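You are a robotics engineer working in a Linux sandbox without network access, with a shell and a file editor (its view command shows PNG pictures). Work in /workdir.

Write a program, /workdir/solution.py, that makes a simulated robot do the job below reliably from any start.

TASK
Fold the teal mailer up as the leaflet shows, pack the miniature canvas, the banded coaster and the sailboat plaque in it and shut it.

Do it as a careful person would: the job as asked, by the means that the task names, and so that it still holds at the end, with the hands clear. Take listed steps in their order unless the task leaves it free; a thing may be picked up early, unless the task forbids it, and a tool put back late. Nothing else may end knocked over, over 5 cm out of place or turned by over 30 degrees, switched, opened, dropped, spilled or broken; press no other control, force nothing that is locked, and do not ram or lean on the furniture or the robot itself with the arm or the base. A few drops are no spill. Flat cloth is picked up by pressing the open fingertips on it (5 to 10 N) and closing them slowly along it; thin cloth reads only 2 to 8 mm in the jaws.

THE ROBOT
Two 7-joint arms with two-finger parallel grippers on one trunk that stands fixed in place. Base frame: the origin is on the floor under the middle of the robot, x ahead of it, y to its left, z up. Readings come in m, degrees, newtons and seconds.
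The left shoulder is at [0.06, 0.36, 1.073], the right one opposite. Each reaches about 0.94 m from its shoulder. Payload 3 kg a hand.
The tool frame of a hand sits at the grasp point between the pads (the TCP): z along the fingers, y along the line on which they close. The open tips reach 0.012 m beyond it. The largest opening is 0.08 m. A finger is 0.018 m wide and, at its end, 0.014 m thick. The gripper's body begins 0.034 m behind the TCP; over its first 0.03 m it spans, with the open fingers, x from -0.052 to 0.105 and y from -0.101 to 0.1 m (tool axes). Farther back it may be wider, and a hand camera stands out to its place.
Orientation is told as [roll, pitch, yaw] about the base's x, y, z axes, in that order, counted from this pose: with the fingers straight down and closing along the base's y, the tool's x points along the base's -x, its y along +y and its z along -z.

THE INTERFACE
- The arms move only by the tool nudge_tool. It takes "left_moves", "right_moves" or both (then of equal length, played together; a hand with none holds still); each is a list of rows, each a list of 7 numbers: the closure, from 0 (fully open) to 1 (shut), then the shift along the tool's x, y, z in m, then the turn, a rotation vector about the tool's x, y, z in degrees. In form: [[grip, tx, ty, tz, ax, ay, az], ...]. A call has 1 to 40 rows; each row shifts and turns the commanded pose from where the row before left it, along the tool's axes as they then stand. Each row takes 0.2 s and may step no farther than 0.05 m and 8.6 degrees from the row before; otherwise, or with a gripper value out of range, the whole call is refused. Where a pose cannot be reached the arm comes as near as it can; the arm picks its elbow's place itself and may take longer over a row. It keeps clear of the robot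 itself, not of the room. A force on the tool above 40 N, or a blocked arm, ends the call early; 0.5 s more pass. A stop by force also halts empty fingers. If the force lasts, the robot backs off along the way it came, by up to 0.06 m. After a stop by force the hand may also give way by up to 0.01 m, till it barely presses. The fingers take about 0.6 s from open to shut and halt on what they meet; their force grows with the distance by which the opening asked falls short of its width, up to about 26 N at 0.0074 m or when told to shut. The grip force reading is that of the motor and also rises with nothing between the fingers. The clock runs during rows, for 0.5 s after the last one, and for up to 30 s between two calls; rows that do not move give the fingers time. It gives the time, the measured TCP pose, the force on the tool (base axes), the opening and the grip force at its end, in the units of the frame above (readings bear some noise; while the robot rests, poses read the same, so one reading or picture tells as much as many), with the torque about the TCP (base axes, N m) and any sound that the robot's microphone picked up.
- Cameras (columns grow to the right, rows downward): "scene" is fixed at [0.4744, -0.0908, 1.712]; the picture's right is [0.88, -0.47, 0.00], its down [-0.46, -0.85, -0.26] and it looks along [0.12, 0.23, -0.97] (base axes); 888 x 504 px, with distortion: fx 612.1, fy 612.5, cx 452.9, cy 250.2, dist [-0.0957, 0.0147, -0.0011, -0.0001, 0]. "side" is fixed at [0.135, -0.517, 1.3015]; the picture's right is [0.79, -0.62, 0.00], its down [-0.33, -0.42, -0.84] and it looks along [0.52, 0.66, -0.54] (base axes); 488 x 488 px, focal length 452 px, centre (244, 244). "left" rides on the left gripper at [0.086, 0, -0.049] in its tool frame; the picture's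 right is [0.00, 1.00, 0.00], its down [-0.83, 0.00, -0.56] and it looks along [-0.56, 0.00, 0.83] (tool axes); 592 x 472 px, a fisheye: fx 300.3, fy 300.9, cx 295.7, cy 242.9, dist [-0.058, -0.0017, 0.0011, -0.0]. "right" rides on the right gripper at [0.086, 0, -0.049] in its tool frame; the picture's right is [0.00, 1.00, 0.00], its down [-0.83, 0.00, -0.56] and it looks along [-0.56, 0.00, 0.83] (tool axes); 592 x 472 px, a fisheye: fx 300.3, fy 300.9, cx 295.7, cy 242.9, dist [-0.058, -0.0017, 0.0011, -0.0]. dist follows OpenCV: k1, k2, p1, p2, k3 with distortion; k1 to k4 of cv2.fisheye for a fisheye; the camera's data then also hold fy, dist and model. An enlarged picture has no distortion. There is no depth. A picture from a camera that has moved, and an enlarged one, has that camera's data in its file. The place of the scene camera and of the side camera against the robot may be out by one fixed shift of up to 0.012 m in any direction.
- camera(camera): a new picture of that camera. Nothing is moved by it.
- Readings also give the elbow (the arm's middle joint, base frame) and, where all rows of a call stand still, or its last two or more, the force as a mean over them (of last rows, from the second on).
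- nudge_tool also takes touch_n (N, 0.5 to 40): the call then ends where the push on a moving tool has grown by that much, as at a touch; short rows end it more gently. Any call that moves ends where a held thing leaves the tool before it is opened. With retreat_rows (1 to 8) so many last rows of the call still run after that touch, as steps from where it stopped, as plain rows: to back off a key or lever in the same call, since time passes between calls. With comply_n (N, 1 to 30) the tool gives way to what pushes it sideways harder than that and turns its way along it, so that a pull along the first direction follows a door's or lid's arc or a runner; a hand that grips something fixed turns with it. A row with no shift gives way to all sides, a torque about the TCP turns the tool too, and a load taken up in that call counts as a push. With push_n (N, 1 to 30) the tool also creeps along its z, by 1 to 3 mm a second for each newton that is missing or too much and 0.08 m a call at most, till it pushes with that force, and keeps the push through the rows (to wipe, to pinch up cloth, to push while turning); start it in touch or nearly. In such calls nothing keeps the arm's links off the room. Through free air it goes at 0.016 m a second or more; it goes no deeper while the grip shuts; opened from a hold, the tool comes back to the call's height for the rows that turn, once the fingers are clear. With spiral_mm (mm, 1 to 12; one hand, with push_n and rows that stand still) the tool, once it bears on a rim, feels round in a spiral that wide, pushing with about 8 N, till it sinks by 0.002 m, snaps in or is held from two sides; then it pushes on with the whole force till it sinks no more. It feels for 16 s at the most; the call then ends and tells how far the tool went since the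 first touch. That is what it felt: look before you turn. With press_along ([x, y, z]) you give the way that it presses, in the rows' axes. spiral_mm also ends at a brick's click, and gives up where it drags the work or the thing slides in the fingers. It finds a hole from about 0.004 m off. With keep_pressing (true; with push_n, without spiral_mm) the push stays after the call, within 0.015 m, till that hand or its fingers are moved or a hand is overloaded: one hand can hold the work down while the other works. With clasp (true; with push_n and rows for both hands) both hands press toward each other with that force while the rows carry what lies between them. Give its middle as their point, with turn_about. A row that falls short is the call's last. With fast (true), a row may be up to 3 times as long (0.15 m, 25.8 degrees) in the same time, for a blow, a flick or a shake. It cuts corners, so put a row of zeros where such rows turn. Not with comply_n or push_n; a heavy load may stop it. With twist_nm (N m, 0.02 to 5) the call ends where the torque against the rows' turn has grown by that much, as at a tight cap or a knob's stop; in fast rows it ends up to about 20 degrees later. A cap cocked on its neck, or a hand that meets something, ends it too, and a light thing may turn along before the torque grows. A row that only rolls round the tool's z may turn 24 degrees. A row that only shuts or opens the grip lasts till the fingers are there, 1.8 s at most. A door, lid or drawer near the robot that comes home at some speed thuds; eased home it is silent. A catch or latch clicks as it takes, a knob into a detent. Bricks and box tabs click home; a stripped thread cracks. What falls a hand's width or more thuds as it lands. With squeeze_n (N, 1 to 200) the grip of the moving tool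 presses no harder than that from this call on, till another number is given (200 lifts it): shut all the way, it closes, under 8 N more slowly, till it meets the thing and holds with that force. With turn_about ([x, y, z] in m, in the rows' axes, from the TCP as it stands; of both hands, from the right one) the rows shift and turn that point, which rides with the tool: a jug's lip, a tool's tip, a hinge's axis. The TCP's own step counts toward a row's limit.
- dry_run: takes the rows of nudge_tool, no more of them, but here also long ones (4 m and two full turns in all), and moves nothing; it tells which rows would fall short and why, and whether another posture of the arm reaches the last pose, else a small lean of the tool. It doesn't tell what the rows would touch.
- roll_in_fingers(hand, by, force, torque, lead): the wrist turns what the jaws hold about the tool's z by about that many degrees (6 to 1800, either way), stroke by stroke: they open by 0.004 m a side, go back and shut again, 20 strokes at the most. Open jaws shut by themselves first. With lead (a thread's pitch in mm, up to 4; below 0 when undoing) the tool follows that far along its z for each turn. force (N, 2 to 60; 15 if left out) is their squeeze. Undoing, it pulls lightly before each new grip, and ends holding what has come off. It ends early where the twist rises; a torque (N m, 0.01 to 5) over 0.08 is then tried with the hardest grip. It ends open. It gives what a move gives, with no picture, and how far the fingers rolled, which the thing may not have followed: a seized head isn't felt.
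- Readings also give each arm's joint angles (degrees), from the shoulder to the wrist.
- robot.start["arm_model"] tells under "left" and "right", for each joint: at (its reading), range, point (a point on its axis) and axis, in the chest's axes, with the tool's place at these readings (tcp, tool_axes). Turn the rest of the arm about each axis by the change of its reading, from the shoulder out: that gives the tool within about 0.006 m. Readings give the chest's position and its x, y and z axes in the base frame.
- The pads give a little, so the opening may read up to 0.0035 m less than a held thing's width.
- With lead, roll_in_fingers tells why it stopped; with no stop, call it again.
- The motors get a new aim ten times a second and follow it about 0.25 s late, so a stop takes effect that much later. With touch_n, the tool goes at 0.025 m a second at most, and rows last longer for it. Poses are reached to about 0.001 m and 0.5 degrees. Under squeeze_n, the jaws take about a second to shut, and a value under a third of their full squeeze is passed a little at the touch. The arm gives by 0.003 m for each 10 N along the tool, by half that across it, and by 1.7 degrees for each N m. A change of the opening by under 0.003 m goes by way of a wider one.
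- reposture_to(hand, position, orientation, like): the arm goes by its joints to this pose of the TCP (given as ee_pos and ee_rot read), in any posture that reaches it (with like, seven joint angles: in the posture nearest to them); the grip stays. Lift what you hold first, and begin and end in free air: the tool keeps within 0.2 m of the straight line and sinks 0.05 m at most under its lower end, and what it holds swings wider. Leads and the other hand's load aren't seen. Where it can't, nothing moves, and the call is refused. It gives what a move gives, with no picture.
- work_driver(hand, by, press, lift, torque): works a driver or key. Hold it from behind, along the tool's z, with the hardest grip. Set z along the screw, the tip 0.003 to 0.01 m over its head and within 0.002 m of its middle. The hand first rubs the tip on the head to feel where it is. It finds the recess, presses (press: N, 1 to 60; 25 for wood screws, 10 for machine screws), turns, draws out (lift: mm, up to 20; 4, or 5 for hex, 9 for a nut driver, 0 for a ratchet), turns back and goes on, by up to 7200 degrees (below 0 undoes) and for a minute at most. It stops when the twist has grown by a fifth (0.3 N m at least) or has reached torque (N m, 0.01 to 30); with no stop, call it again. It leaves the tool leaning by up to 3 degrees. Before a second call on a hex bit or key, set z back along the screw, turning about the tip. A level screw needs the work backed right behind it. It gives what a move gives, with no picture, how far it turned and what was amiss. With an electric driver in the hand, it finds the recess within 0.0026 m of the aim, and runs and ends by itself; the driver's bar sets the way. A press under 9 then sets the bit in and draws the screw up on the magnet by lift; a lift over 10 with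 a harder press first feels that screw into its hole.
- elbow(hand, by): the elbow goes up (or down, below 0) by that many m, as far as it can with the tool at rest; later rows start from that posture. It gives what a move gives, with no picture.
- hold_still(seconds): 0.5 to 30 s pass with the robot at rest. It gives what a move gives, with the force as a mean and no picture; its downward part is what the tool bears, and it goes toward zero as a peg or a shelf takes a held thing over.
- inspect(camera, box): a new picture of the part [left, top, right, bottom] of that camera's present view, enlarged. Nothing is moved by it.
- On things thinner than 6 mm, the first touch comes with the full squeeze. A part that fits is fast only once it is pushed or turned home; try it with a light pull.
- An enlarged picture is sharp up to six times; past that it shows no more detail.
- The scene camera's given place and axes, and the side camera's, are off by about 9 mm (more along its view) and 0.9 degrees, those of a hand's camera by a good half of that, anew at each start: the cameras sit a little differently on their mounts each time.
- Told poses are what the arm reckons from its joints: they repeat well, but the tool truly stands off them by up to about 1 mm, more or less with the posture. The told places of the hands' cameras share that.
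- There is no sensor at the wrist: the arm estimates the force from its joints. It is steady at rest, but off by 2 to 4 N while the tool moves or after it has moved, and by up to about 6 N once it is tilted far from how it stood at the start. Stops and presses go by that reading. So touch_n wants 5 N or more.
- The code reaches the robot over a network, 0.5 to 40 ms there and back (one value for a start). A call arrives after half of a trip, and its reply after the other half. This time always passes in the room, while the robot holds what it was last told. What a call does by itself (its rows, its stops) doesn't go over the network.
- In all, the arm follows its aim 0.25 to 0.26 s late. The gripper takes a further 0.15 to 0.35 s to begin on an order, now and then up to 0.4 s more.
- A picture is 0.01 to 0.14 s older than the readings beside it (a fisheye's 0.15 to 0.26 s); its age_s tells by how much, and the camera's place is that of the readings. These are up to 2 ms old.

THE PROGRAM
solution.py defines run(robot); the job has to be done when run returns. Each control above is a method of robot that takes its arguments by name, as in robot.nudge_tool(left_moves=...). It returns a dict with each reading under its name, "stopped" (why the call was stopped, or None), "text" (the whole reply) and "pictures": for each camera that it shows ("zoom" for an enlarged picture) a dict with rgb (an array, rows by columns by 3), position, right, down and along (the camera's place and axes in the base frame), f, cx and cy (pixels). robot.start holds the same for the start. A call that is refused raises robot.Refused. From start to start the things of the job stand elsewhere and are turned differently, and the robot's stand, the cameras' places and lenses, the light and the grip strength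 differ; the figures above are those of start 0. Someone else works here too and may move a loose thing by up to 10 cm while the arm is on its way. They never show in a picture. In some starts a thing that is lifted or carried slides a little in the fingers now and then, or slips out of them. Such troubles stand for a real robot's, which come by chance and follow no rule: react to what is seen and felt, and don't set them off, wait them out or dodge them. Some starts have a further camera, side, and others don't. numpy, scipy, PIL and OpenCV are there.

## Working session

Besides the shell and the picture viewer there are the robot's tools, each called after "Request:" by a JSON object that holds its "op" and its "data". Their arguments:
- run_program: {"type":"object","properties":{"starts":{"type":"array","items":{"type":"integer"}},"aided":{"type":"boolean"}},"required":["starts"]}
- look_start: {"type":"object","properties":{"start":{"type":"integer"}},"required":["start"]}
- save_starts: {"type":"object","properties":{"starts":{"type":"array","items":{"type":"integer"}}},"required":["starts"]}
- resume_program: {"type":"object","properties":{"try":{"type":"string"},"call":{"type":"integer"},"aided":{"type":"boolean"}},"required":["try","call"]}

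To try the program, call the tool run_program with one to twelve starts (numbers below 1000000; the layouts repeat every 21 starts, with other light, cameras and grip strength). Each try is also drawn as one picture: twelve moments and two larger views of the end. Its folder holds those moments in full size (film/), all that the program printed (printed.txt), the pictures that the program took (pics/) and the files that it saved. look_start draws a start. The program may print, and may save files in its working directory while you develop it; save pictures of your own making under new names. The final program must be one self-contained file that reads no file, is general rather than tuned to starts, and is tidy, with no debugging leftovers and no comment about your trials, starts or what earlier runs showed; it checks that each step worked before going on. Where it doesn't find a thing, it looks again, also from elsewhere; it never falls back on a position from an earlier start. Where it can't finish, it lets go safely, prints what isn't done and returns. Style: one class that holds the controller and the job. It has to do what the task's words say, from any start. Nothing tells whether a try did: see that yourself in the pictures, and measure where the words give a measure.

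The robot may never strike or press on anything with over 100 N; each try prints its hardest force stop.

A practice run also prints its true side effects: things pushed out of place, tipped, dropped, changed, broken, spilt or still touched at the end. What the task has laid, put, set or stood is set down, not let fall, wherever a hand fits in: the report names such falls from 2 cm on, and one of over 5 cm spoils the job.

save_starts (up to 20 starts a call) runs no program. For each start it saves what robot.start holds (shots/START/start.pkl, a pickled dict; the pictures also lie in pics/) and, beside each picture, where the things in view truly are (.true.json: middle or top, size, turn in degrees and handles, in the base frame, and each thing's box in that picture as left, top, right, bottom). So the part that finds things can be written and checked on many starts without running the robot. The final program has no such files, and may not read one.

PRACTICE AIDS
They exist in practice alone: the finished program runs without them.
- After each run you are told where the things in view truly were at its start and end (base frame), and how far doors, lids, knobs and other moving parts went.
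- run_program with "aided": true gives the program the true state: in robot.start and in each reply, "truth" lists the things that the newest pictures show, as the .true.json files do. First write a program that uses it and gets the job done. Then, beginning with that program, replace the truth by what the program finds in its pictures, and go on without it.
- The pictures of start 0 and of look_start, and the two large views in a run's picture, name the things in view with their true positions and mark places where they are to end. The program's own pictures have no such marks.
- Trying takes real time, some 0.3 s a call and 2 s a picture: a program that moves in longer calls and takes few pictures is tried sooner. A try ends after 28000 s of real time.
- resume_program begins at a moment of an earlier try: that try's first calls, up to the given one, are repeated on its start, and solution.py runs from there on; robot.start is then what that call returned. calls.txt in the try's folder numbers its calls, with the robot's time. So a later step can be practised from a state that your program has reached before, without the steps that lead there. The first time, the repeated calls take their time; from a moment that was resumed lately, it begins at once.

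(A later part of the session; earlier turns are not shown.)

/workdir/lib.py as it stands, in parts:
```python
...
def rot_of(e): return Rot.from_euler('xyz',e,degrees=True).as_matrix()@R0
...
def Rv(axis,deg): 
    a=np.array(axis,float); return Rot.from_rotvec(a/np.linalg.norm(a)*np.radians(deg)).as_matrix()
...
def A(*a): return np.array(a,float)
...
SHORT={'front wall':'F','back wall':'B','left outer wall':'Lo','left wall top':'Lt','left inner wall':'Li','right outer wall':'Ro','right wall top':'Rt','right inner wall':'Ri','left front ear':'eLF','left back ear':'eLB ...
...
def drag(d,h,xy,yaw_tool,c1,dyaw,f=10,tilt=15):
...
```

View /workdir/v/ortho.png

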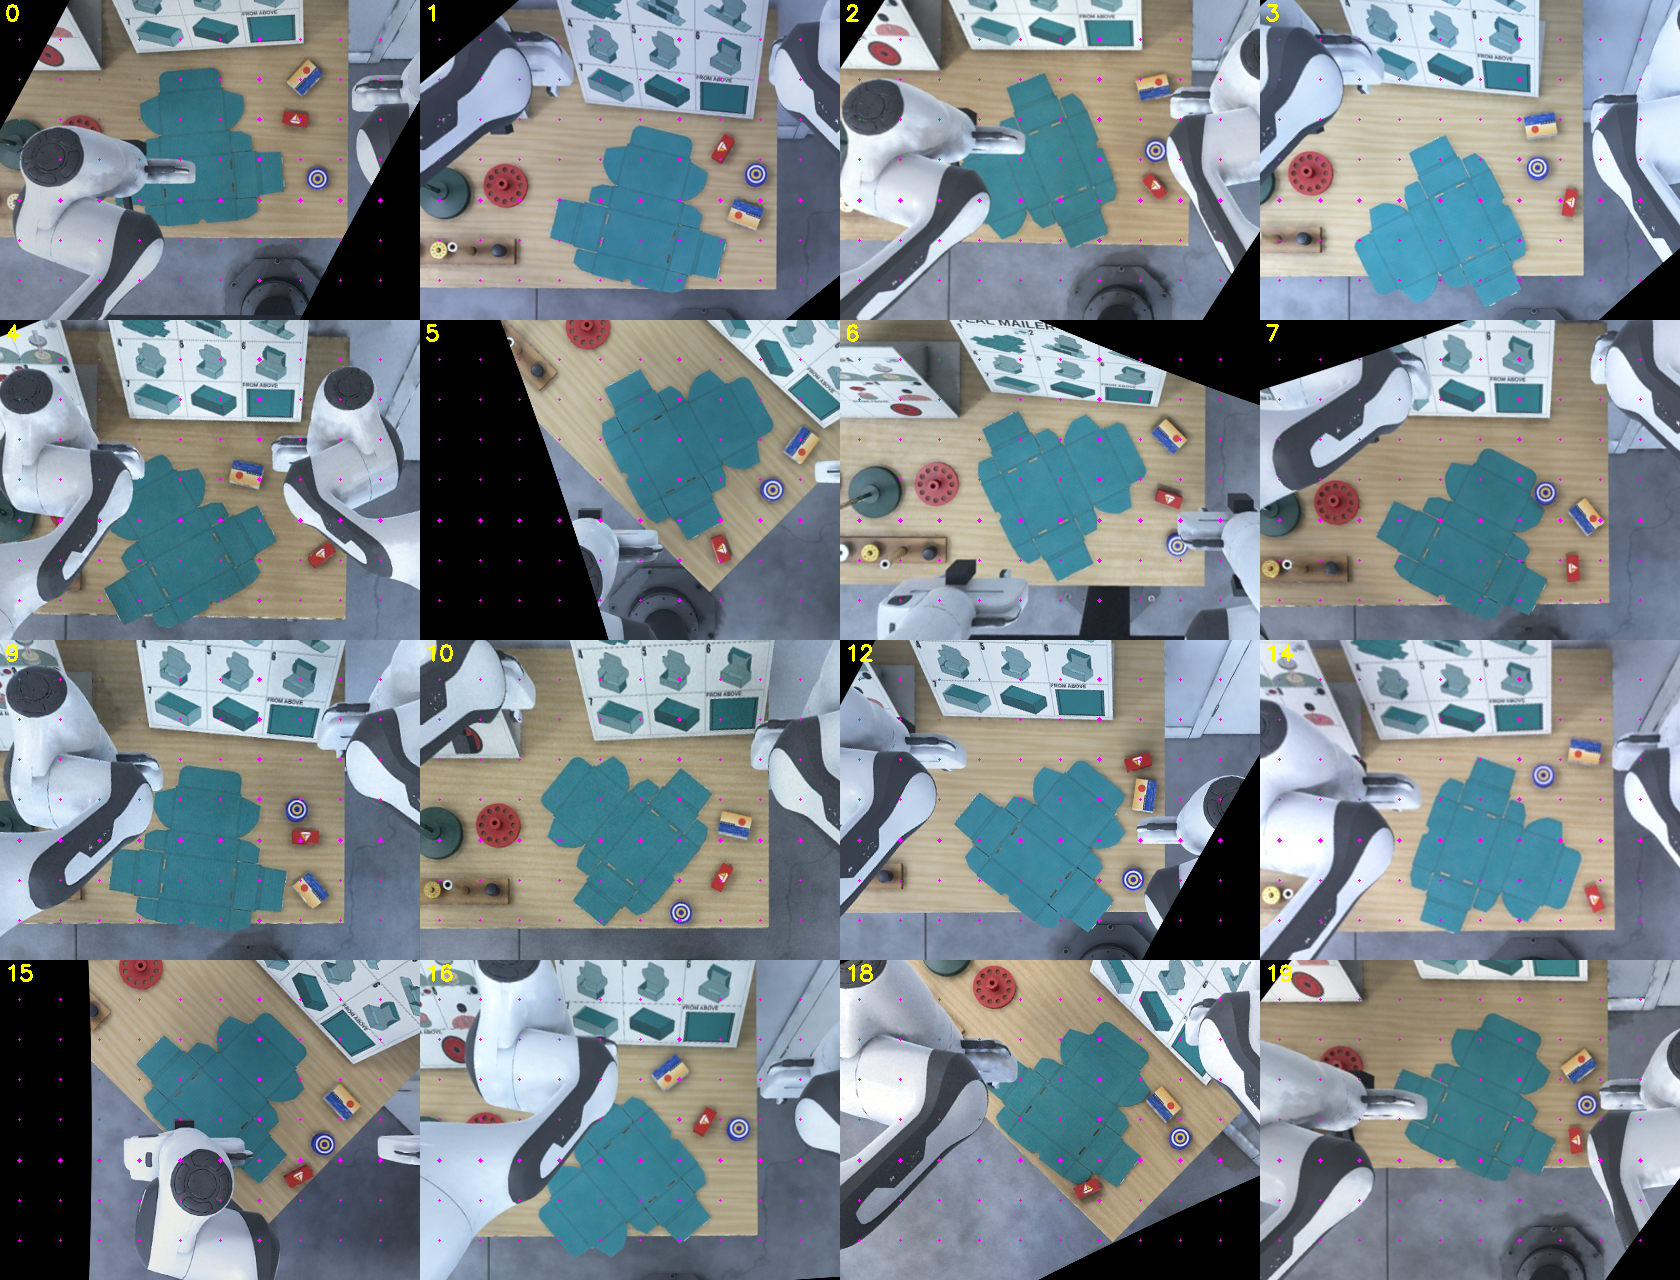

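View /workdir/v/leaf.png

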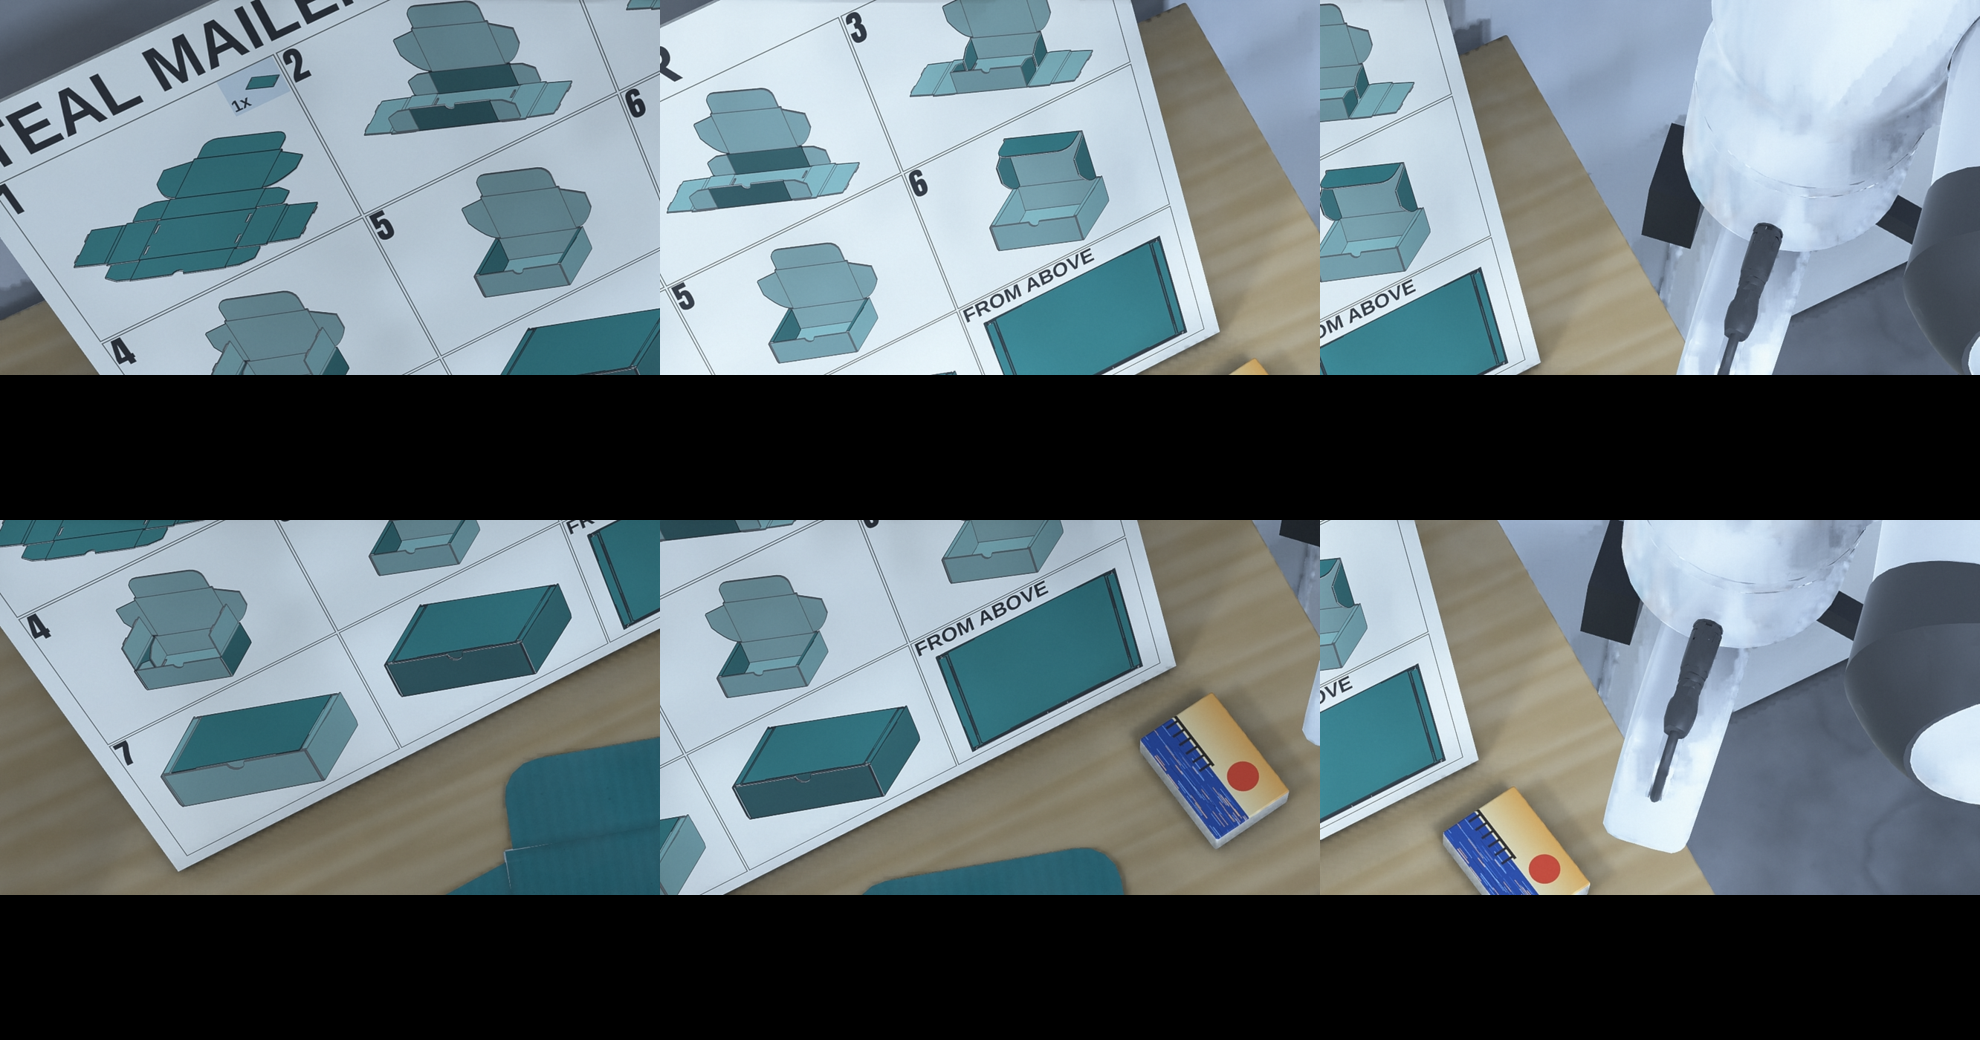

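View /workdir/v/fing.png

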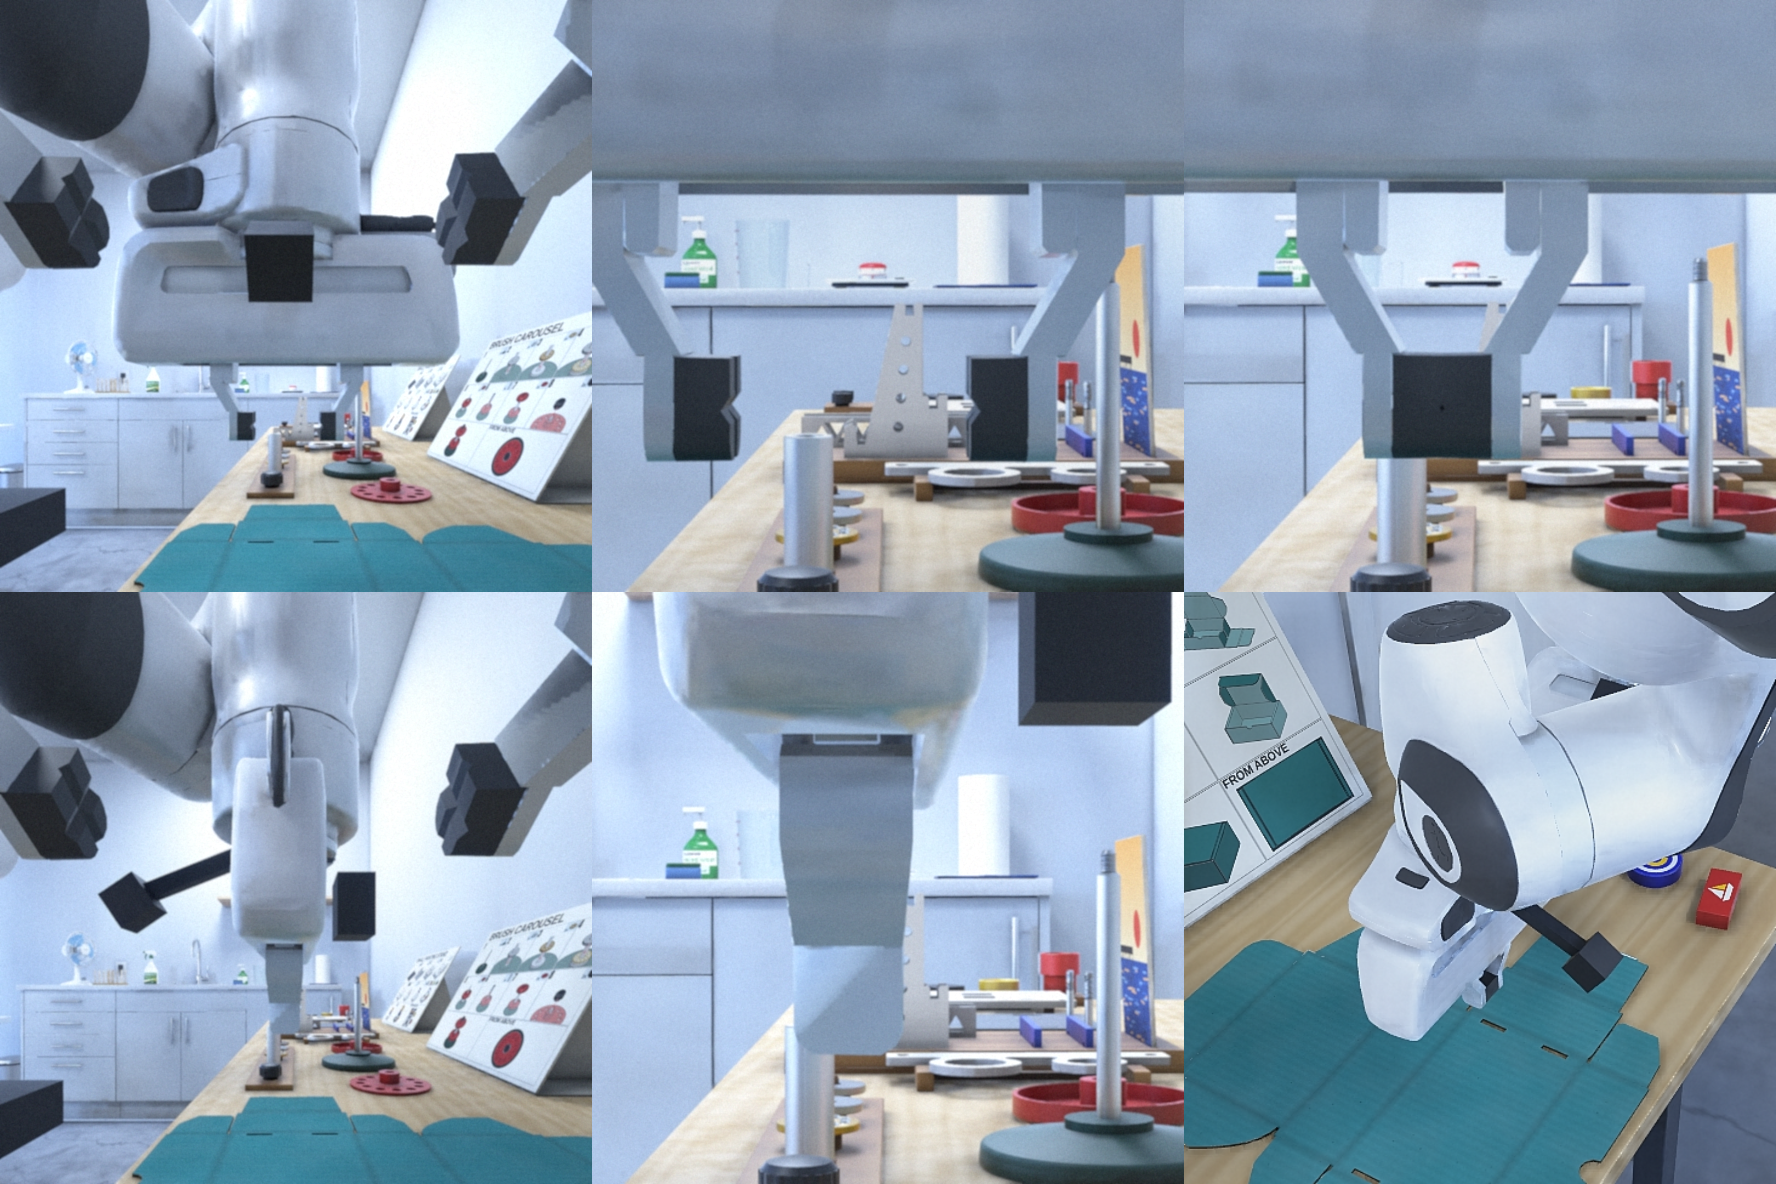

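View /workdir/v/rect.png

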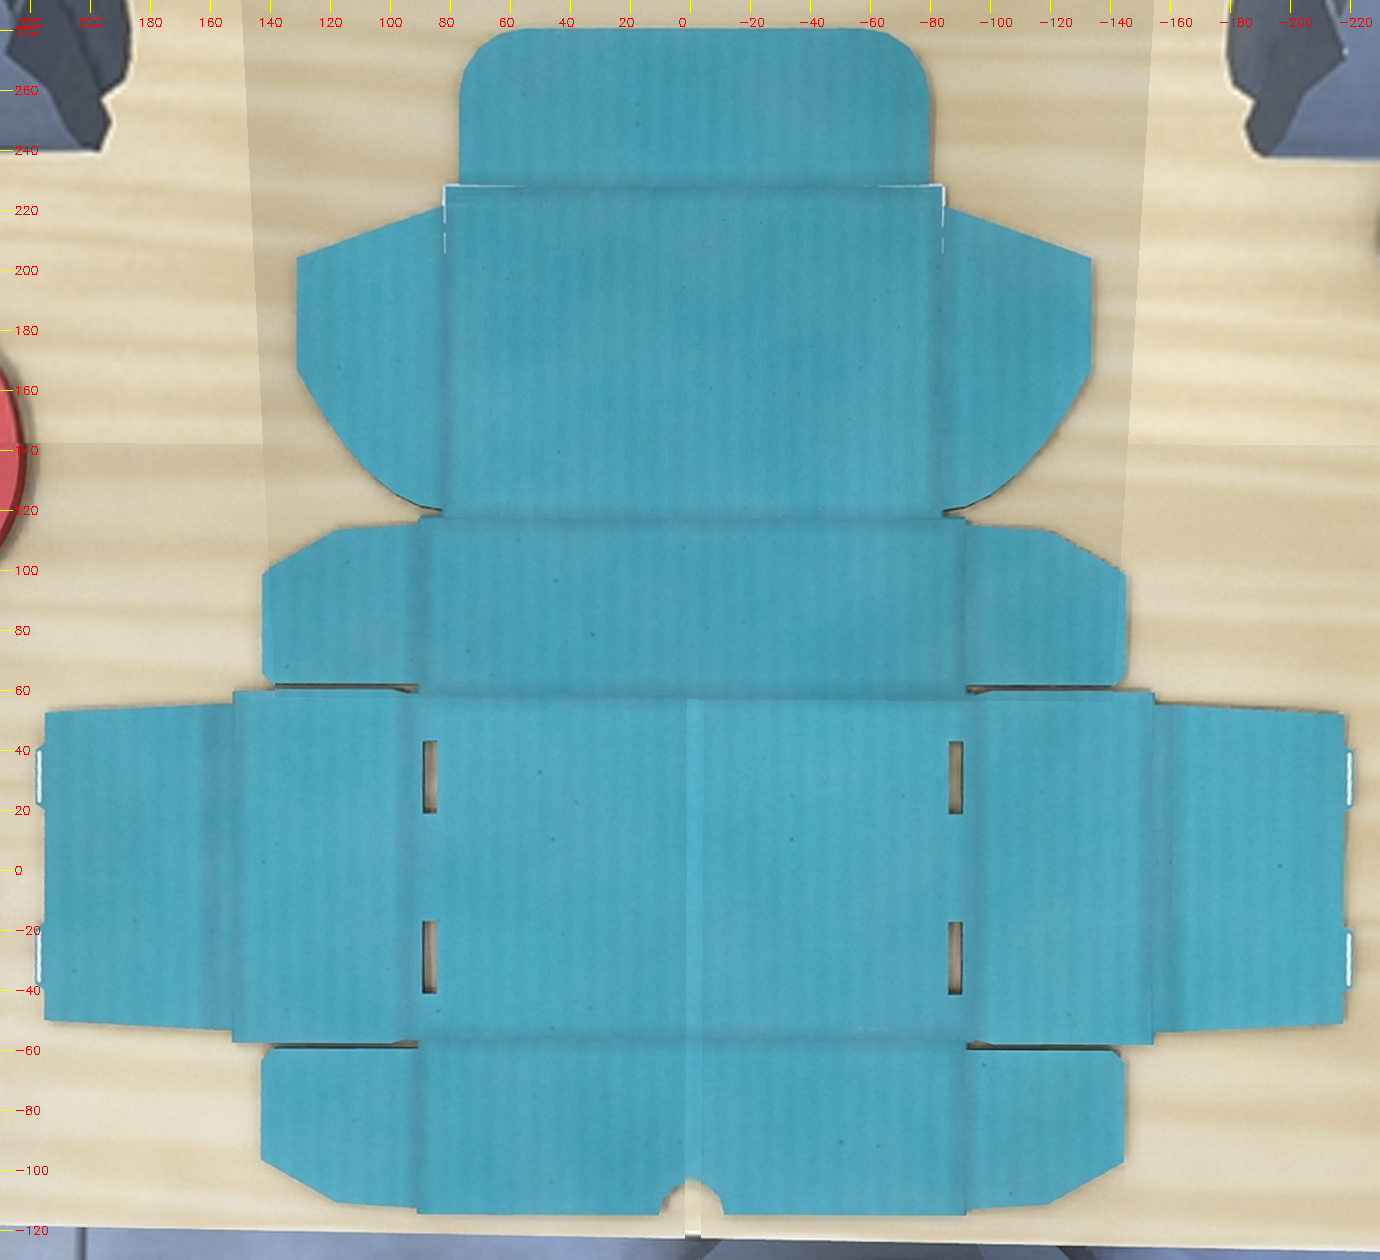

